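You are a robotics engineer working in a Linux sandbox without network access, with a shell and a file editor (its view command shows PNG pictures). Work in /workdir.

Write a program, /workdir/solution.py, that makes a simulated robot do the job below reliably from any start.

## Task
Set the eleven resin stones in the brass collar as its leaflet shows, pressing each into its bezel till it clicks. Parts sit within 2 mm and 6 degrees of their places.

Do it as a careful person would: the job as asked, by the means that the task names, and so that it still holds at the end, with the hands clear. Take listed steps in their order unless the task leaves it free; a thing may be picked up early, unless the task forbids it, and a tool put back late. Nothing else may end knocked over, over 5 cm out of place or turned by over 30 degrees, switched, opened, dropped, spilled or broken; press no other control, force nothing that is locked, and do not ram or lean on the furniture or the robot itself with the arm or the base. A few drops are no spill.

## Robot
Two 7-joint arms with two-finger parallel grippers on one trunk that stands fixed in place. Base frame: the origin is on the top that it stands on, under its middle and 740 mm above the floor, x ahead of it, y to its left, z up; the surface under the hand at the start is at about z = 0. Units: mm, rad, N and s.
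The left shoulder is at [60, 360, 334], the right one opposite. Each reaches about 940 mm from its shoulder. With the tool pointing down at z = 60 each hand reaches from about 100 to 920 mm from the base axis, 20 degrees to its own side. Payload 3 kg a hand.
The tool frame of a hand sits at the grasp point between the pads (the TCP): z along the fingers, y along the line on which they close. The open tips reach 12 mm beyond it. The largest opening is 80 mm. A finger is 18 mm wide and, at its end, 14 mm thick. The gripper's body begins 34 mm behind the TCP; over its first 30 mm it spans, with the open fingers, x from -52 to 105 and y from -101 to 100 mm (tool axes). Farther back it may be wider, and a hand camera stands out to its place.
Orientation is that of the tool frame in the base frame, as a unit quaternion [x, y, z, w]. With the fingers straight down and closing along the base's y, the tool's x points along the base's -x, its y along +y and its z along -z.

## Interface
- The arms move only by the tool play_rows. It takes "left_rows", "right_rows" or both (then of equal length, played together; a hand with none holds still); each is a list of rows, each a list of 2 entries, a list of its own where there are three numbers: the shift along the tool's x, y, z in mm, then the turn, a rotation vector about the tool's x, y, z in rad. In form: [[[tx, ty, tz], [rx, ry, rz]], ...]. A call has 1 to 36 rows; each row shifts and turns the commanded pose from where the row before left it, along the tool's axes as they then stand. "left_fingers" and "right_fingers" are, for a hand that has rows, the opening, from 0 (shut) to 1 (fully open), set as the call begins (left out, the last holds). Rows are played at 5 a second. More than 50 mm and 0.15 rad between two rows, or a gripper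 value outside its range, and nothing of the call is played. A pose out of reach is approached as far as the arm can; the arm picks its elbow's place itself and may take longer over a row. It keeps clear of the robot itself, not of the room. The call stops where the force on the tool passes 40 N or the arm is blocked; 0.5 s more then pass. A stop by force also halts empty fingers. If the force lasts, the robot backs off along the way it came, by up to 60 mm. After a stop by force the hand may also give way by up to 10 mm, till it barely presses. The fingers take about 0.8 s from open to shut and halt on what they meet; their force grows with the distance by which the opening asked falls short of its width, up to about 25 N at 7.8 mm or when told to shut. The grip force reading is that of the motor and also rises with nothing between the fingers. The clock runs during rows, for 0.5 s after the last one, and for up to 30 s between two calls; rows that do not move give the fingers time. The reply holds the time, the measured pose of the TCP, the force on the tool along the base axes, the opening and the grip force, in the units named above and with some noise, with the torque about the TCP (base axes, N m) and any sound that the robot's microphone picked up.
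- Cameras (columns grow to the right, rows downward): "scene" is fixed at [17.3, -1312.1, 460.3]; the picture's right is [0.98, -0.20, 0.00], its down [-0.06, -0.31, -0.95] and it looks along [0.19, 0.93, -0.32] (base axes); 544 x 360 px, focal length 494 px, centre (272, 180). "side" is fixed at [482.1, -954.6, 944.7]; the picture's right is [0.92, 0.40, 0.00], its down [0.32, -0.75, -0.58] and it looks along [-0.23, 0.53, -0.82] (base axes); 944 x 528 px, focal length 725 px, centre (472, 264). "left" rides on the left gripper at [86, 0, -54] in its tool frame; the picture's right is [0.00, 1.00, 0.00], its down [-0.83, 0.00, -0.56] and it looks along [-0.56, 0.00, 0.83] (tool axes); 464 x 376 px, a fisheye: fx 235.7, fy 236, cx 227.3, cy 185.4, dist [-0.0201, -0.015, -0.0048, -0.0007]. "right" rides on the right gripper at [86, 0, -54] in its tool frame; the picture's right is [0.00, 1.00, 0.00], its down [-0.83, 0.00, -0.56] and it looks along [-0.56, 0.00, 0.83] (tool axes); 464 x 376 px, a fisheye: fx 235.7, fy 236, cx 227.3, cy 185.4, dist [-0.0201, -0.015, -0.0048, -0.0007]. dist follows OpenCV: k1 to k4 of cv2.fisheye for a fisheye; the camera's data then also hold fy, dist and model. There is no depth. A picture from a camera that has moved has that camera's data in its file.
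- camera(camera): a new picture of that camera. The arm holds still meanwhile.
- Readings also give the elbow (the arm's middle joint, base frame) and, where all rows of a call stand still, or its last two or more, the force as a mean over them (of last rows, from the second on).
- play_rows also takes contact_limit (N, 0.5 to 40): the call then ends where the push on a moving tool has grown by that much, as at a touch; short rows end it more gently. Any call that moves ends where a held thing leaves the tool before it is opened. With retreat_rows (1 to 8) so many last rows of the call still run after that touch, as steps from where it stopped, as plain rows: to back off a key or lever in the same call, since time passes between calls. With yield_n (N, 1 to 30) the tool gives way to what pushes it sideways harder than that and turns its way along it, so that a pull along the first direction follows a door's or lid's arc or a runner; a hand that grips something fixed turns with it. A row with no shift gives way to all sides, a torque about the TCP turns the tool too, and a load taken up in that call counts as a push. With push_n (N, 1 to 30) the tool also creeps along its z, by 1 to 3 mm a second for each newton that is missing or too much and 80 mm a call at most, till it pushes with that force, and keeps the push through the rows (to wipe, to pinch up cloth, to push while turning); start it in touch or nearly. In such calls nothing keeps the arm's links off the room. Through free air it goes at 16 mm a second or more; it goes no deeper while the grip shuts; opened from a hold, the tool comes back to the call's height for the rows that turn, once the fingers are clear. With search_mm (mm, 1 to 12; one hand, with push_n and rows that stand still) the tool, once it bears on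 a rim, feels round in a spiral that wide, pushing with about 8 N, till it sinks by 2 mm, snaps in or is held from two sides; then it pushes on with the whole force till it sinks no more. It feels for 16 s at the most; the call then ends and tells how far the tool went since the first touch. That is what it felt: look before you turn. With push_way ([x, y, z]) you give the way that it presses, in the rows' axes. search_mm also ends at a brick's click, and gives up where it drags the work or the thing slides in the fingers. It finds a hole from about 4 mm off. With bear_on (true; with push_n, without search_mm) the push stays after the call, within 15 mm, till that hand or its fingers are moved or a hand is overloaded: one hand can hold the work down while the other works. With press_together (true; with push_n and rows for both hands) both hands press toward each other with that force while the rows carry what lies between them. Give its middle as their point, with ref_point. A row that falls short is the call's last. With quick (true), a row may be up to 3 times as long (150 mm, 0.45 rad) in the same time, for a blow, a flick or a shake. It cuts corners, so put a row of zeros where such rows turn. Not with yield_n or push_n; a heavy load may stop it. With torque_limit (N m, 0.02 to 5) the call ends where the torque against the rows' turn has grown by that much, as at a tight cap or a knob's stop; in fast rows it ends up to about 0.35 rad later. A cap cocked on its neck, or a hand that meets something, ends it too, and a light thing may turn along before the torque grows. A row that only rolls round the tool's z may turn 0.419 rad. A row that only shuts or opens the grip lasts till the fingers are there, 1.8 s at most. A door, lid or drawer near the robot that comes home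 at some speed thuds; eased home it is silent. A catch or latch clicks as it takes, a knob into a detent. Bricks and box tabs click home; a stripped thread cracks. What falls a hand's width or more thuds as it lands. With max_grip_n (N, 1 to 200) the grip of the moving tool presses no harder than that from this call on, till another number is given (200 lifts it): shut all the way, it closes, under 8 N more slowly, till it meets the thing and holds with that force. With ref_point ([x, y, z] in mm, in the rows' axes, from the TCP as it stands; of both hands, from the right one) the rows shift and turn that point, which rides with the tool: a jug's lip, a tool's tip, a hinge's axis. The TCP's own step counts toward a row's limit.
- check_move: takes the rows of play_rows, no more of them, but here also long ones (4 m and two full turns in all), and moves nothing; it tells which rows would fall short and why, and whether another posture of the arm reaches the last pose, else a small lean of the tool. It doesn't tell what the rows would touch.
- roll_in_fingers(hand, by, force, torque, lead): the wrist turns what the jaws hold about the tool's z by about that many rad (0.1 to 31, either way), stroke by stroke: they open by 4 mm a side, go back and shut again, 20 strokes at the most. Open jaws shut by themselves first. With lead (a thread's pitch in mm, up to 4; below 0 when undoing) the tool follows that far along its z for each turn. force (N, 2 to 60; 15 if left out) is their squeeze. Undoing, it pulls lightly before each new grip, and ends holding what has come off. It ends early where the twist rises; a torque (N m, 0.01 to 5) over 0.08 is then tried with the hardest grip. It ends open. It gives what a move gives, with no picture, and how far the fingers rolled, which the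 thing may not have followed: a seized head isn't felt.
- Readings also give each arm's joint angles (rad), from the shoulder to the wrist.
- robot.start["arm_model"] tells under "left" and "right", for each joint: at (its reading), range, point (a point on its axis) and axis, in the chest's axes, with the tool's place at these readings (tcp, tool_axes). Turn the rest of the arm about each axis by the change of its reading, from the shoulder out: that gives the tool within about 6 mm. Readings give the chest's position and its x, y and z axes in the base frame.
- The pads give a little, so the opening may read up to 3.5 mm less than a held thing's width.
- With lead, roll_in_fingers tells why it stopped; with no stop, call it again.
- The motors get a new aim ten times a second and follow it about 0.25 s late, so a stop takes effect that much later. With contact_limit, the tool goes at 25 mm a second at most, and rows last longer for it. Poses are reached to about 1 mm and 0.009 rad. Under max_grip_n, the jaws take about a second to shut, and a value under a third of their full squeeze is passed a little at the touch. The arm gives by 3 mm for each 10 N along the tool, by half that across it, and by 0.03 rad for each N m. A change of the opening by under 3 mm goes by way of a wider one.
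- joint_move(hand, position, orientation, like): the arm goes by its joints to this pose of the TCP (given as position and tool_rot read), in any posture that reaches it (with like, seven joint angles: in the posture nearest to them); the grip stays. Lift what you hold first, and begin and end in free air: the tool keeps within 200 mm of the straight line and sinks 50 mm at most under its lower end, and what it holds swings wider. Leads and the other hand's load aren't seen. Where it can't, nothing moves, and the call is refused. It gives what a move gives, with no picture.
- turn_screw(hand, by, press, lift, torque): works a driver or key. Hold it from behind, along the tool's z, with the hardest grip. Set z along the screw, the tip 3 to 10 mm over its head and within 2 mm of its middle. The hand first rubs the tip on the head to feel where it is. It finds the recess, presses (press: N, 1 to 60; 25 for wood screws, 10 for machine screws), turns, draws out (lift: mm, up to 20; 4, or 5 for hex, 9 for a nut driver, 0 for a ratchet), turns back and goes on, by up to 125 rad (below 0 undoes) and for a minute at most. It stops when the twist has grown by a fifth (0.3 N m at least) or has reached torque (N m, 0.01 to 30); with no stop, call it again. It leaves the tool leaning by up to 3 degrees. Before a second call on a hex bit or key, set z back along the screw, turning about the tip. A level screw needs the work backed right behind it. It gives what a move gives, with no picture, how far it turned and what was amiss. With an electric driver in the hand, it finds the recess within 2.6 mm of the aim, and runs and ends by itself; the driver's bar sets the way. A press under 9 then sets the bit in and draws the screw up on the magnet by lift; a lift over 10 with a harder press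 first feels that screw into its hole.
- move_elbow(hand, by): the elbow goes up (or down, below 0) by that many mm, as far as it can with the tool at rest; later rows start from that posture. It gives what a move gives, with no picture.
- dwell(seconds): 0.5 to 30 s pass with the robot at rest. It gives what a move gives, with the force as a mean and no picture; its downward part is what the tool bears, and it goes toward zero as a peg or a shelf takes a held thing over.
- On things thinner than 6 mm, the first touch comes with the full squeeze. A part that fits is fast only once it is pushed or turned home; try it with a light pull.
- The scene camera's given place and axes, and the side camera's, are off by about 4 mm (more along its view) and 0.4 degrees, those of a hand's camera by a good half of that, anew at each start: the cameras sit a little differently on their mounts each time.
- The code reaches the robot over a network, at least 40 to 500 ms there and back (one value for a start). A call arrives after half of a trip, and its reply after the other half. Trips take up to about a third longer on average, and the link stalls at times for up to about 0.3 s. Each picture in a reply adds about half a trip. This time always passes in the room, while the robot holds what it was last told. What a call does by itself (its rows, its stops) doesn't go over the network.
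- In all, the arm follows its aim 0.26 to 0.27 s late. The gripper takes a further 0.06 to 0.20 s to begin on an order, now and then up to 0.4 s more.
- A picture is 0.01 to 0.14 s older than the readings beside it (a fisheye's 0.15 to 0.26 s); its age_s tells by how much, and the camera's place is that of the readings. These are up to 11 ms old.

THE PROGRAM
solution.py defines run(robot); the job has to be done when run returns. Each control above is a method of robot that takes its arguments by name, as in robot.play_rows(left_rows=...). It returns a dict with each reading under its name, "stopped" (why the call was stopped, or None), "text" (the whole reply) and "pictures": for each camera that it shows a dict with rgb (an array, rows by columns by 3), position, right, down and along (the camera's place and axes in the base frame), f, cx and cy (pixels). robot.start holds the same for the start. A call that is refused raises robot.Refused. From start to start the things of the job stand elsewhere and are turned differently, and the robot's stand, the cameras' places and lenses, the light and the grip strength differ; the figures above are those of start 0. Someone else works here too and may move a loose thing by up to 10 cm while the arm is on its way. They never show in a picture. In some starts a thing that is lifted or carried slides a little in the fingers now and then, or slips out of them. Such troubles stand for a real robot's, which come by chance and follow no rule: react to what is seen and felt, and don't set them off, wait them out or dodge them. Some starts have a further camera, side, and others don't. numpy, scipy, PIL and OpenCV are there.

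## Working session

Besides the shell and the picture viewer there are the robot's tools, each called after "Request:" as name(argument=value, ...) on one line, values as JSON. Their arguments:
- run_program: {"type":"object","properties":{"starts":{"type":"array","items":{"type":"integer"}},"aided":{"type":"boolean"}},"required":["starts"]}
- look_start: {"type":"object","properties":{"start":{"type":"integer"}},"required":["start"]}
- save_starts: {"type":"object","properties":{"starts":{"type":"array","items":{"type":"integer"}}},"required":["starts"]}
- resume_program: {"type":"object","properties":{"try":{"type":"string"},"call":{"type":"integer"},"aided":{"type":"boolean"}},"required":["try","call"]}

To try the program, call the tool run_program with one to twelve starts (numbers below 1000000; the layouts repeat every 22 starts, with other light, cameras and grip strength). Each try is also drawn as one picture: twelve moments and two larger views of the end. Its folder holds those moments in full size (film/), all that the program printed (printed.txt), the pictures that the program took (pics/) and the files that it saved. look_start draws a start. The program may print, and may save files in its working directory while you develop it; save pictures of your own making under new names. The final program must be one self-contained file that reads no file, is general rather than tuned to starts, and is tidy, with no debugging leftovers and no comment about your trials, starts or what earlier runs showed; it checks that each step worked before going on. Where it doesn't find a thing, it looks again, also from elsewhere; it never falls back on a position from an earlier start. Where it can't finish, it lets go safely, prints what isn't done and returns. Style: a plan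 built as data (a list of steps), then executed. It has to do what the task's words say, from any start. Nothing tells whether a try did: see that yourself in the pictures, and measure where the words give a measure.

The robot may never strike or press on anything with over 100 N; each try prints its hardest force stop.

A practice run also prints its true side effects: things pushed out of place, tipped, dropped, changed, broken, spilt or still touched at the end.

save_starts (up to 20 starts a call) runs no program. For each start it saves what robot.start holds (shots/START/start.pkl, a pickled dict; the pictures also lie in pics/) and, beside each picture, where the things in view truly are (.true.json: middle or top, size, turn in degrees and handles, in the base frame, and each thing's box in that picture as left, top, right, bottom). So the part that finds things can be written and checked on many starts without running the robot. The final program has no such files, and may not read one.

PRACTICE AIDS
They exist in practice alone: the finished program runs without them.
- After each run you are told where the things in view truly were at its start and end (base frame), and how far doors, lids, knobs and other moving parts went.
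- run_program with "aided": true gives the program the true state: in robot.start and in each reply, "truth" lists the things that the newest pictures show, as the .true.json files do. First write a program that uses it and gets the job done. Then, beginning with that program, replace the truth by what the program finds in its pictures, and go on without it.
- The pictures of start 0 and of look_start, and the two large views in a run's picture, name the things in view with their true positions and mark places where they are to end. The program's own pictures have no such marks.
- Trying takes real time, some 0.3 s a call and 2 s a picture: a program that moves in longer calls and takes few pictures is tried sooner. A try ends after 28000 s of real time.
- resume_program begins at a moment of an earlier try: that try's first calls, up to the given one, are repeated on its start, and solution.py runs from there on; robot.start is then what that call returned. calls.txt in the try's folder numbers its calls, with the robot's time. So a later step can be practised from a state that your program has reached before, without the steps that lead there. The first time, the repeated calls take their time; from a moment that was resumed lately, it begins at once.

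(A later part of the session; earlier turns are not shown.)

```bash
cd /workdir; ls; cat runs/053_start410/log.txt | head -150; cat runs/053_start410/printed.txt
```

```text
ba.py
ba2.py
ba3.pkl
ba3.py
bench.py
bl.py
build.sh
col.py
cp.py
crops.py
dv.py
ed.py
exp.py
exp2.py
exp3.py
exp4.py
exp5.py
exp6.py
final_v1.py
final_v2.py
fk.py
geo.py
hb.py
he.py
hl.py
lib0.py
mkexp.sh
montage.py
nf.py
off.py
ov.py
ov2.py
pb.py
pics
pr.py
rake.py
rake2.py
rake3.py
rm.py
rm2.py
rm3.py
runs
shots
sl.py
sm.py
solution.py
src
src_v3
st.py
st2.py
start0
t1.py
t2.py
t3.py
t4.py
tp.py
tp2.py
tp3.py
tp4.py
tv.py
tw.py
ud.py
ud2.py
ud3.py
ud4.py
v
vp.py
vw.py
xcore.py
===== make room for the right arm 0
  #1 left_rows=4 t2 [ 366.7 -471.5  329.5    0.1    0.     0. ] F[ 0.1 -0.6 -0.6] g80.3 q3 -0.0 Q[-0.3 -0.7 -0.   2.7 -0.   1.1 -0.3] 
  #2 left_rows=8 t4 [ 366.7 -471.5  329.6    0.1    0.     0. ] F[ 0.1 -0.3  0. ] g80.3 q3 -0.0 Q[-0.3 -0.7 -0.   2.7 -0.   1.1 -0.3] 
  #3  t6 [ 385.1 -300.3  299.8    0.1   25.     0.1] F[ 0.1  1.1 -0.8] g80.3 q3 0.0 Q[ 0.1 -0.4  0.   2.5  0.1  1.4  0.1] 
===== find the collar 0
  #4 rows=2 fingers=1.0 t8 [ 385.3 -300.2  300.4   -0.    25.     0.1] F[ 0.4 -0.2  0.1] g80.3 q3 0.0 Q[ 0.1 -0.4  0.   2.5  0.1  1.4  0.1] 
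  #5 rows=1 t9 [ 385.2 -300.2  300.5   -0.    25.     0.1] F[-0.1  0.2 -0.1] g80.3 q3 0.0 Q[ 0.1 -0.4  0.   2.5  0.1  1.4  0.1] 
  #6 picture 0
===== feel the board 0
  #8 rows=11 fingers=0.0 t14 [ 362.7 -388.5   65.3    0.1   25.1   -0.3] F[ 0.8 -0.2 -0.5] g0.1 q3 -0.1 Q[ 0.   0.1 -0.1  2.7 -0.   0.7 -0. ] 
  #9 rows=4 t15 [ 363.7 -389.6   39.4   -0.5   25.1    0.1] F[-0.3 -0.9 -0.3] g0.1 q3 -0.1 Q[-0.   0.2 -0.1  2.7 -0.   0.6 -0.1] 
  #10 rows=23 contact_limit=2.5 t18 [ 363.6 -389.6   35.1   -0.    25.1    0.1] F[ 0.1 -0.9  0.8] g0.1 q3 -0.1 Q[-0.   0.2 -0.1  2.7 -0.   0.6 -0.1] stopped in row 11 (right hand): the force on the tool changed by as much as was asked; the commanded pose now lies on the row's line, as far along as the tool got
  #11 rows=4 t20 [ 363.6 -389.8   64.6   -0.    25.1    0.1] F[-0.3 -0.2  0. ] g0.1 q3 -0.1 Q[-0.   0.1 -0.1  2.7 -0.   0.7 -0.1] 
board 1.42
===== measure the collar 0
  #12 rows=4 fingers=1.0 t22 [ 363.7 -389.8   64.6   -0.    25.1    0.1] F[-0.1 -0.  -0.1] g80.0 q3 -0.1 Q[-0.   0.1 -0.1  2.7 -0.   0.7 -0.1] 
  #14 rows=11 t26 [ 336.  -386.    90.9   60.    25.1   -0.1] F[ 0.1  0.6 -0.3] g80.0 q3 -0.0 Q[ 0.1 -0.1 -0.   2.9 -0.7  0.6 -0.4] 
  #15 rows=1 t26 [ 336.1 -386.    90.9   60.    25.1   -0.1] F[ 0.1  0.2 -0. ] g80.0 q3 -0.0 Q[ 0.1 -0.1 -0.   2.9 -0.7  0.6 -0.4] 
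  #16 picture 1
  #18 rows=11 t30 [ 344.1 -389.1   91.4   -0.    24.8    0.1] F[ 0.3 -0.3  0.1] g80.0 q3 -0.1 Q[ 0.   0.  -0.1  2.8 -0.1  0.8 -0. ] 
  #19 rows=1 t31 [ 344.1 -389.1   91.4    0.1   24.8    0.1] F[0.1 0.  0. ] g80.0 q3 -0.1 Q[ 0.   0.  -0.1  2.8 -0.1  0.8 -0. ] 
  #20 picture 2
  #22 rows=11 t34 [ 335.7 -391.    91.   -60.4   24.8   -0. ] F[-0.1 -0.1  0. ] g80.0 q3 -0.2 Q[-0.1 -0.1 -0.2  2.9  0.5  0.7  0.4] 
  #23 rows=1 t35 [ 335.7 -391.    91.   -60.4   24.8   -0. ] F[-0.1  0.4  0.1] g80.0 q3 -0.2 Q[-0.1 -0.1 -0.2  2.9  0.5  0.7  0.4] 
  #24 picture 3
  #26 rows=11 t39 [ 365.7 -220.5  206.     0.1   25.2   -0.1] F[-0.3  0.2  0.1] g80.0 q3 0.1 Q[ 0.2 -0.2  0.1  2.6  0.2  1.2  0.2] 
  #27 rows=1 t40 [ 365.7 -220.6  206.     0.1   25.2   -0.1] F[-0.  -0.  -0.1] g80.0 q3 0.1 Q[ 0.2 -0.2  0.1  2.6  0.2  1.2  0.2] 
  #28 picture 4
  #30 rows=13 t44 [ 363.7 -558.8  204.9    0.2   25.2    0. ] F[ 0.1 -0.7  0.2] g80.0 q3 -0.3 Q[-0.2 -0.1 -0.3  2.5 -0.3  1.1 -0.3] 
  #31 rows=1 t44 [ 363.8 -558.7  204.9    0.2   25.1    0. ] F[-0.  -0.   0.3] g80.0 q3 -0.3 Q[-0.2 -0.1 -0.3  2.5 -0.3  1.1 -0.3] 
  #32 picture 5
calibrated [ 300.  -389.6    1.4] 0.00 285.40
mount -2.74 0.30 -4.74 -0.14 0.36 -0.08
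===== find the stones 0
  #34 rows=4 t47 [ 365.7 -558.9  205.9   -0.4   25.2    0. ] F[0.3 0.1 0. ] g80.0 q3 -0.3 Q[-0.2 -0.1 -0.3  2.5 -0.3  1.1 -0.3] 
  #35 rows=1 t48 [ 365.7 -558.9  206.    -0.4   25.2    0. ] F[0.  0.1 0. ] g80.0 q3 -0.3 Q[-0.2 -0.1 -0.3  2.5 -0.3  1.1 -0.3] 
  #36 picture 6
saw ['te[ 311.9 -642.4]87/1.00', 'or[ 282.3 -575.1]67/1.00', 'pu[ 351.3 -555.7]31/1.00', 'bl[ 246.5 -645.6]1/1.00', 're[ 218.8 -484.5]-1/0.96'] of 11
  #38 rows=8 t51 [ 354.5 -389.5  206.7    0.1   25.     0.4] F[-0.4  1.1 -0.1] g80.0 q3 -0.1 Q[ 0.  -0.3 -0.1  2.7 -0.1  1.2 -0. ] 
  #39 rows=1 t52 [ 354.5 -389.6  206.7    0.1   25.     0.4] F[-0.3 -0.2  0. ] g80.0 q3 -0.1 Q[ 0.  -0.3 -0.1  2.7 -0.1  1.2 -0. ] 
  #40 picture 7
saw ['pu[ 214.7 -178. ]123/1.00', 'bl[ 273.5 -201.8]-33/1.00', 'gr[ 421.2 -193.5]45/1.00', 'or[ 282.4 -574.4]67/0.98', 'pu[ 351.  -555.5]29/0.98', 'or[ 155.9 -205.7]-3/0.94', 'gr[ 177.5 -247.9]10/0.94', 're[ 219.2 -485.2]-6/0.92'] of 11
  #42 rows=8 t55 [ 365.7 -218.6  205.6    0.1   25.    -0.1] F[0.1 0.8 0.1] g80.0 q3 0.1 Q[ 0.2 -0.2  0.1  2.6  0.2  1.2  0.2] 
  #43 rows=1 t56 [ 365.8 -218.7  205.6    0.1   25.    -0.1] F[-0.  -0.1 -0.1] g80.0 q3 0.1 Q[ 0.2 -0.2  0.1  2.6  0.2  1.2  0.2] 
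  #44 picture 8
saw ['re[ 428.  -132.4]-7/1.00', 'bl[ 273.5 -201.7]-0/1.00', 'gr[ 421.  -194.3]47/1.00', 'gr[ 177.7 -247.2]14/1.00', 'pu[ 214.4 -177. ]137/0.98', 'or[ 156.  -205.4]-2/0.88'] of 11
===== lay out the teal stones 0
===== lay out the orange stones 0
===== lay out the purple stones 0
===== lay out the red stones 0
  #46 rows=9 t61 [ 451.7 -133.4   70.1    1.6   24.7   -0.1] F[ 0.7  0.1 -0.3] g80.0 q3 0.2 Q[0.3 0.4 0.2 2.3 0.1 0.9 0.3] 
  #47 rows=1 t62 [ 451.5 -133.4   70.     1.6   24.7   -0.1] F[ 0.1  0.1 -0. ] g80.0 q3 0.2 Q[0.3 0.4 0.2 2.3 0.1 0.9 0.3] 
  #48 picture 9
saw ['re[ 428.  -131.9]-4/1.00', 'gr[ 421.2 -193.8]48/0.98'] of 11
look red [ 428.  -131.9    1.4] -7.43 1.00
  #50 rows=12 fingers=1.0 t82 [ 394.8 -174.8   66.4  -58.2   30.    -0.2] F[ 0.1 -0.1  0.2] g80.0 q3 0.2 Q[0.1 0.2 0.2 2.6 0.9 0.6 0.6] 
  #51 rows=1 t83 [ 394.8 -174.8   66.4  -58.2   30.    -0.2] F[-0.1  0.  -0.1] g80.0 q3 0.2 Q[0.1 0.2 0.2 2.6 0.9 0.6 0.6] 
  #52 picture 10
saw ['bl[ 272.8 -201.6]5/0.90', 're[ 428.  -132.1]2/0.85'] of 11
look red [ 428.  -132.1    1.4] -7.43 0.85
WAY Drag(offset=array([-44.3, -25.3,  27.9, -58.2,  30. ,   0. ]), shift=array([-16.,   0.,   0.]), height=np.float64(12.963564955187943), lean=1.0)
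  #53 rows=4 t86 [ 386.5 -163.6   41.6  -58.2   30.    -0.2] F[ 0.3 -0.1 -0.3] g80.0 q3 0.3 Q[0.2 0.3 0.3 2.6 1.  0.5 0.5] 
  #54 rows=11 contact_limit=3 t89 [ 385.1 -156.9   32.7  -58.2   30.3    0.1] F[0.3 0.8 0.5] g80.0 q3 0.3 Q[0.2 0.3 0.3 2.6 1.  0.5 0.5] 
  #55 rows=2 t90 [ 384.  -157.3   33.   -58.2   29.7    0.2] F[ 0.1 -0.1 -1.2] g80.0 q3 0.3 Q[0.2 0.3 0.3 2.6 1.  0.5 0.5] 
  #56 rows=21 contact_limit=2 t94 [ 383.4 -157.7   27.4  -58.2   29.9   -0.1] F[0.2 0.6 1.1] g80.0 q3 0.3 Q[0.2 0.4 0.3 2.6 1.  0.5 0.5] stopped in row 14 (right hand): the force on the tool changed by as much as was asked; the commanded pose now lies on the row's line, as far along as the tool got
  #57 rows=4 push_n=6.0 t95 [ 384.3 -157.6   26.7  -58.1   29.9    0.4] F[-1.8 -0.   5.2] g79.8 q3 0.3 Q[0.2 0.4 0.3 2.6 1.  0.5 0.5] 
  #58 rows=7 push_n=6.0 t97 [ 377.2 -157.9   26.5  -58.3   29.9    0.5] F[1.2 0.1 5.5] g80.0 q3 0.3 Q[0.2 0.3 0.3 2.6 1.1 0.5 0.4] 
  #59 rows=7 push_n=6.0 t99 [ 367.7 -158.    26.7  -58.2   29.8    0.5] F[1.  0.5 5.3] g80.0 q3 0.3 Q[0.2 0.3 0.3 2.6 1.1 0.5 0.4] 
  #60 rows=5 t101 [ 378.6 -177.9   64.   -58.2   29.9   -0.1] F[ 0.   0.4 -0.5] g80.0 q3 0.3 Q[0.1 0.2 0.3 2.7 0.9 0.6 0.5] 
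  #62 rows=16 t105 [ 431.1 -118.6   70.6   33.2   25.     0.1] F[-0.2 -0.1  0.2] g80.0 q3 0.2 Q[ 0.3  0.4  0.2  2.3 -0.1  0.9  0.1] 
  #63 rows=1 t106 [ 431.1 -118.6   70.7   33.2   25.     0.1] F[-0.   0.3  0. ] g80.0 q3 0.2 Q[ 0.3  0.4  0.2  2.3 -0.1  0.9  0.1] 
  #64 picture 11
saw ['re[ 411.7 -132.4]1/1.00', 'gr[ 421. -194.]48/1.00'] of 11
look red [ 411.7 -132.4    1.4] -7.43 1.00
  #66 rows=27 t113 [ 237.4 -500.4   69.6  -38.3   25.     0. ] F[-0.4 -0.6  0.2] g80.0 q3 -0.3 Q[-0.3 -0.  -0.3  3.  -0.   0.6  0. ] 
  #67 rows=1 t114 [ 237.5 -500.3   69.6  -38.3   25.     0. ] F[-0.  -0.1 -0.4] g80.0 q3 -0.3 Q[-0.3 -0.  -0.3  3.  -0.   0.6  0. ] 
  #68 picture 12
saw ['re[ 219.7 -484.9]-1/1.00'] of 11
look red [ 219.7 -484.9    1.4] -5.91 1.00
  #70 rows=7 fingers=1.0 t128 [ 186.1 -528.    66.8  -58.    30.     0.1] F[-0.6 -0.2  0.1] g80.0 q3 -0.5 Q[-0.5 -0.  -0.5  3.   0.   0.7  0. ] 
  #71 rows=1 t129 [ 186.2 -528.    66.9  -58.    30.     0.1] F[ 0.2 -0.  -0.2] g80.0 q3 -0.5 Q[-0.5 -0.  -0.5  3.   0.   0.7  0. ] 
  #72 picture 13
saw ['re[ 220.  -484.8]0/0.83'] of 11
look red [ 220.  -484.8    1.4] -5.91 0.83
WAY Drag(offset=array([-44.2, -25.5,  27.9, -58. ,  30. ,   0. ]), shift=array([-11.3,  11.3,   0. ]), height=np.float64(12.963564955187943), lean=1.0)
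  #73 rows=4 t131 [ 179.3 -516.4   41.1  -58.    30.     0.1] F[-0.9  0.3  0.7] g80.0 q3 -0.4 Q[-0.5  0.1 -0.4  3.   0.2  0.6 -0.1] 
  #74 rows=11 contact_limit=3 t134 [ 175.9 -510.4   32.   -58.    30.     0.1] F[-0.7  0.1 -1. ] g80.0 q3 -0.4 Q[-0.5  0.1 -0.4  3.   0.2  0.6 -0.1] 
  #75 rows=19 contact_limit=2 t138 [ 176.1 -510.3   27.3  -58.1   30.     0.1] F[ 0.  -0.2  0.6] g80.0 q3 -0.4 Q[-0.5  0.2 -0.4  3.   0.3  0.6 -0.1] stopped in row 13 (right hand): the force on the tool changed by as much as was asked; the commanded pose now lies on the row's line, as far along as the tool got
  #76 rows=4 push_n=6.0 t139 [ 175.9 -510.6   26.5  -57.8   30.     0.5] F[-1.   0.1  4.5] g79.9 q3 -0.4 Q[-0.5  0.2 -0.4  3.   0.3  0.6 -0.1] 
  #77 rows=7 push_n=6.0 t141 [ 171.5 -506.5   26.5  -58.1   29.7    0.6] F[ 2.2 -1.4  5.7] g80.0 q3 -0.4 Q[-0.5  0.2 -0.4  3.   0.3  0.5 -0.1] 
  #78 rows=8 push_n=6.0 t144 [ 164.  -498.8   26.8  -57.9   30.1    0.3] F[ 2.4 -2.2  6.8] g80.0 q3 -0.4 Q[-0.5  0.2 -0.4  3.   0.3  0.5 -0.1] 
  #79 rows=5 t145 [ 174.7 -516.6   64.3  -58.1   30.1   -0.2] F[ 0.  -0.3  0.5] g80.0 q3 -0.5 Q[-0.5 -0.  -0.5  3.   0.   0.7  0. ] 
  #81 rows=7 t148 [ 234.3 -491.9   66.1  -37.2   35.    -0.3] F[0.2 0.1 0.1] g80.0 q3 -0.3 Q[-0.3  0.1 -0.3  2.9  0.   0.8 -0. ] 
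  #82 rows=1 t149 [ 234.2 -491.9   66.1  -37.2   35.    -0.3] F[0.2 0.1 0.2] g80.0 q3 -0.3 Q[-0.3  0.1 -0.3  2.9  0.   0.8 -0. ] 
  #83 picture 14
saw ['re[ 207.  -472.8]-1/1.00'] of 11
look red [ 207.  -472.8    1.4] -5.91 1.00
===== lay out the blue stones 0
===== lay out the green stones 0
  #85 rows=22 t156 [ 200.2 -226.5   66.3   43.7   35.     0.4] F[0.5 0.6 0.5] g80.0 q3 0.4 Q[ 0.4  0.   0.4  2.9 -0.   0.8  0. ] 
  #86 rows=1 t157 [ 200.2 -226.4   66.2   43.6   35.1    0.3] F[-0.2  0.2 -0.1] g80.0 q3 0.4 Q[ 0.4  0.   0.4  2.9 -0.   0.8  0. ] 
  #87 picture 15
saw ['or[ 155.3 -206. ]-1/0.85', 'gr[ 102.9 -272.7]14/0.81'] of 11
look green [ 102.9 -272.7    1.4] 13.92 0.81
SETBACK the green stone lies out of the hand's reach
  #88 rows=4 fingers=1.0 t162 [ 200.2 -226.4   66.2   43.7   35.     0.4] F[ 0.  -0.1 -0.2] g80.0 q3 0.4 Q[ 0.4  0.   0.4  2.9 -0.   0.8  0. ] 
  #90 rows=26 t168 [ 366.  -558.8  206.3    0.4   24.8    0.1] F[ 0.2 -0.1  0.5] g80.0 q3 -0.2 Q[-0.3 -0.1 -0.2  2.5 -0.2  1.1 -0.3] 
  #91 rows=1 t169 [ 366.  -558.7  206.4    0.4   24.8    0.1] F[0.1 0.1 0.3] g80.0 q3 -0.2 Q[-0.3 -0.1 -0.2  2.5 -0.2  1.1 -0.3] 
  #92 picture 16
saw ['te[ 311.9 -642.2]84/1.00', 'or[ 282.3 -575.1]66/1.00', 'pu[ 351.  -555.7]32/1.00', 're[ 206.9 -472.5]-2/1.00', 'bl[ 246.4 -645.5]3/1.00'] of 11
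  #94 rows=8 t173 [ 355.3 -390.   206.6   -0.1   24.7   -0.1] F[ 0.   0.5 -0. ] g80.0 q3 -0.0 Q[-0.1 -0.3 -0.   2.7 -0.   1.2 -0.1] 
  #95 rows=1 t174 [ 355.3 -390.1  206.6   -0.1   24.7   -0.1] F[-0.1 -0.2  0.5] g80.0 q3 -0.0 Q[-0.1 -0.3 -0.   2.7 -0.   1.2 -0.1] 
  #96 picture 17
saw ['pu[ 351.3 -555.9]28/1.00', 're[ 207.1 -473.1]0/1.00', 'or[ 282.5 -574.6]67/0.98', 'pu[ 214.5 -177.9]129/0.98', 'bl[ 273.6 -201.9]23/0.98', 'gr[ 421.5 -193.6]44/0.98', 'gr[ 103.2 -273.4]15/0.92', 'or[ 155.9 -205.8]1/0.88'] of 11
  #98 rows=8 t177 [ 365.1 -218.7  206.2   -0.2   25.2    0.1] F[-0.5  0.7  0.1] g80.0 q3 0.2 Q[ 0.2 -0.2  0.2  2.6  0.2  1.2  0.2] 
  #99 rows=1 t178 [ 365.  -218.7  206.2   -0.2   25.2    0.1] F[ 0.1 -0.1  0. ] g80.0 q3 0.2 Q[ 0.2 -0.2  0.2  2.6  0.2  1.2  0.2] 
  #100 picture 18
saw ['pu[ 214.6 -177. ]137/1.00', 're[ 411.9 -132.7]5/1.00', 'bl[ 273.6 -201.6]-1/1.00', 'gr[ 421.  -194.2]48/1.00', 'or[ 156.7 -205.4]-2/0.90', 'gr[ 104.7 -272.3]24/0.88'] of 11
===== lay out the green stones 1
  #102 rows=18 t184 [ 132.1 -219.3   80.7   63.3   45.    -0.2] F[-0.   0.2 -0.2] g80.0 q3 0.6 Q[ 0.5  0.   0.6  2.9 -0.   1.   0. ] 
  #103 rows=1 t185 [ 132.2 -219.2   80.7   63.2   44.9   -0.1] F[-0.2 -0.2  0. ] g80.0 q3 0.6 Q[ 0.5  0.   0.6  2.9 -0.   1.   0. ] 
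  #104 picture 19
saw ['gr[ 102.  -273.1]13/0.88'] of 11
look green [ 102.  -273.1    1.4] 12.76 0.88
SETBACK the green stone lies out of the hand's reach
  #105 rows=4 fingers=1.0 t190 [ 132.2 -219.2   80.7   63.2   44.9   -0.1] F[ 0.1 -0.   0.1] g80.0 q3 0.6 Q[ 0.5  0.   0.6  2.9 -0.   1.   0. ] 
  #107 rows=30 t197 [ 365.3 -561.2  205.6   -0.1   25.2    0.1] F[ 0.  -0.2 -0.3] g80.0 q3 -0.2 Q[-0.3 -0.1 -0.2  2.5 -0.2  1.1 -0.3] 
  #108 rows=1 t198 [ 365.3 -561.1  205.5   -0.1   25.2    0.1] F[-0.   0.2  0. ] g80.0 q3 -0.2 Q[-0.3 -0.1 -0.2  2.5 -0.2  1.1 -0.3] 
  #109 picture 20
saw ['te[ 312.1 -642.1]87/1.00', 'or[ 282.5 -575. ]66/1.00', 'pu[ 351.4 -555.5]32/1.00', 're[ 207.2 -472.5]-4/1.00', 'bl[ 246.9 -645.2]2/1.00'] of 11
  #111 rows=8 t201 [ 354.6 -389.5  205.1   -0.1   25.2   -0.1] F[-0.2  0.8  0.1] g80.0 q3 -0.0 Q[-0.1 -0.3 -0.   2.7 -0.   1.2 -0. ] 
  #112 rows=1 t202 [ 354.5 -389.3  205.2   -0.1   25.2   -0.1] F[0.1 0.  0.1] g80.0 q3 -0.0 Q[-0.1 -0.3 -0.   2.7 -0.   1.2 -0. ] 
  #113 picture 21
saw ['or[ 282.5 -574.8]67/1.00', 'pu[ 351. -556.]27/1.00', 'pu[ 215.1 -178. ]126/1.00', 're[ 207.1 -473. ]-6/1.00', 'bl[ 273.8 -201.9]34/1.00', 'gr[ 421.5 -193.6]46/1.00', 'or[ 156.6 -205.7]-3/0.96', 'gr[ 103.3 -273.7]16/0.94'] of 11
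  #115 rows=8 t206 [ 365.4 -219.6  205.2    0.    25.1   -0.1] F[-0.   0.8 -0.2] g80.0 q3 0.2 Q[ 0.2 -0.2  0.2  2.6  0.2  1.2  0.2] 
  #116 rows=1 t207 [ 365.3 -219.6  205.2    0.    25.1   -0.1] F[-0.  -0.1 -0. ] g80.0 q3 0.2 Q[ 0.2 -0.2  0.2  2.6  0.2  1.2  0.2] 
  #117 picture 22
saw ['pu[ 214.2 -177.2]138/1.00', 're[ 411.8 -132.7]-1/1.00', 'bl[ 273.2 -201.7]-0/1.00', 'gr[ 420.8 -194.3]49/1.00', 'or[ 156.3 -206. ]-5/0.88'] of 11
===== lay out the green stones 2
  #119 rows=18 t212 [ 130.8 -220.4   81.2   63.5   44.9   -0.1] F[-0.6  0.3 -0.3] g80.0 q3 0.6 Q[ 0.6  0.   0.6  2.9 -0.   1.   0. ] 
  #120 rows=1 t213 [ 130.9 -220.4   81.2   63.6   44.8   -0. ] F[ 0.3 -0.2 -0.4] g80.0 q3 0.6 Q[ 0.6  0.   0.6  2.9 -0.   1.   0. ] 
  #121 picture 23
saw ['gr[ 102. -273.]13/0.94'] of 11
look green [ 102.  -273.     1.4] 13.18 0.94
SETBACK the green stone lies out of the hand's reach
  #122 rows=4 fingers=1.0 t217 [ 130.9 -220.4   81.2   63.6   44.8   -0. ] F[-0.1  0.2 -0.2] g80.0 q3 0.6 Q[ 0.6  0.   0.6  2.9 -0.   1.   0. ] 
  #124 rows=30 t224 [ 364.  -560.9  206.7   -0.    24.8    0.1] F[-0.2 -0.3  0.3] g80.0 q3 -0.2 Q[-0.3 -0.1 -0.2  2.5 -0.2  1.1 -0.3] 
  #125 rows=1 t225 [ 364.  -560.8  206.5   -0.    24.8    0.1] F[-0.1  0.2  0.1] g80.0 q3 -0.2 Q[-0.3 -0.1 -0.2  2.5 -0.2  1.1 -0.3] 
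  #126 picture 24
saw ['te[ 312.  -642.3]86/1.00', 'or[ 282.5 -575.2]65/1.00', 'pu[ 351.2 -555.8]31/1.00', 're[ 207.  -472.7]-9/1.00', 'bl[ 246.5 -645.6]0/1.00'] of 11
lay out the green stones: the green stone lies out of the hand's reach
lay out the green stones: the green stone lies out of the hand's reach
lay out the green stones: the green stone lies out of the hand's reach
lay out the green stones: the green stone lies out of the hand's reach
set the middle teal stone: the middle teal stone went in askew
set the left orange stone: stopped in row 11 (right hand): the held thing left the tool; the commanded pose is now the measured one
set the right green stone: the green stone lies out of the hand's reach
set the right green stone: the green stone lies out of the hand's reach
set the right green stone: the green stone lies out of the hand's reach
set the right green stone: the green stone lies out of the hand's reach
set the right green stone: the green stone lies out of the hand's reach
set the right green stone: the green stone lies out of the hand's reach
set the right green stone: the green stone lies out of the hand's reach
Not done: set the right green stone; check the collar
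```

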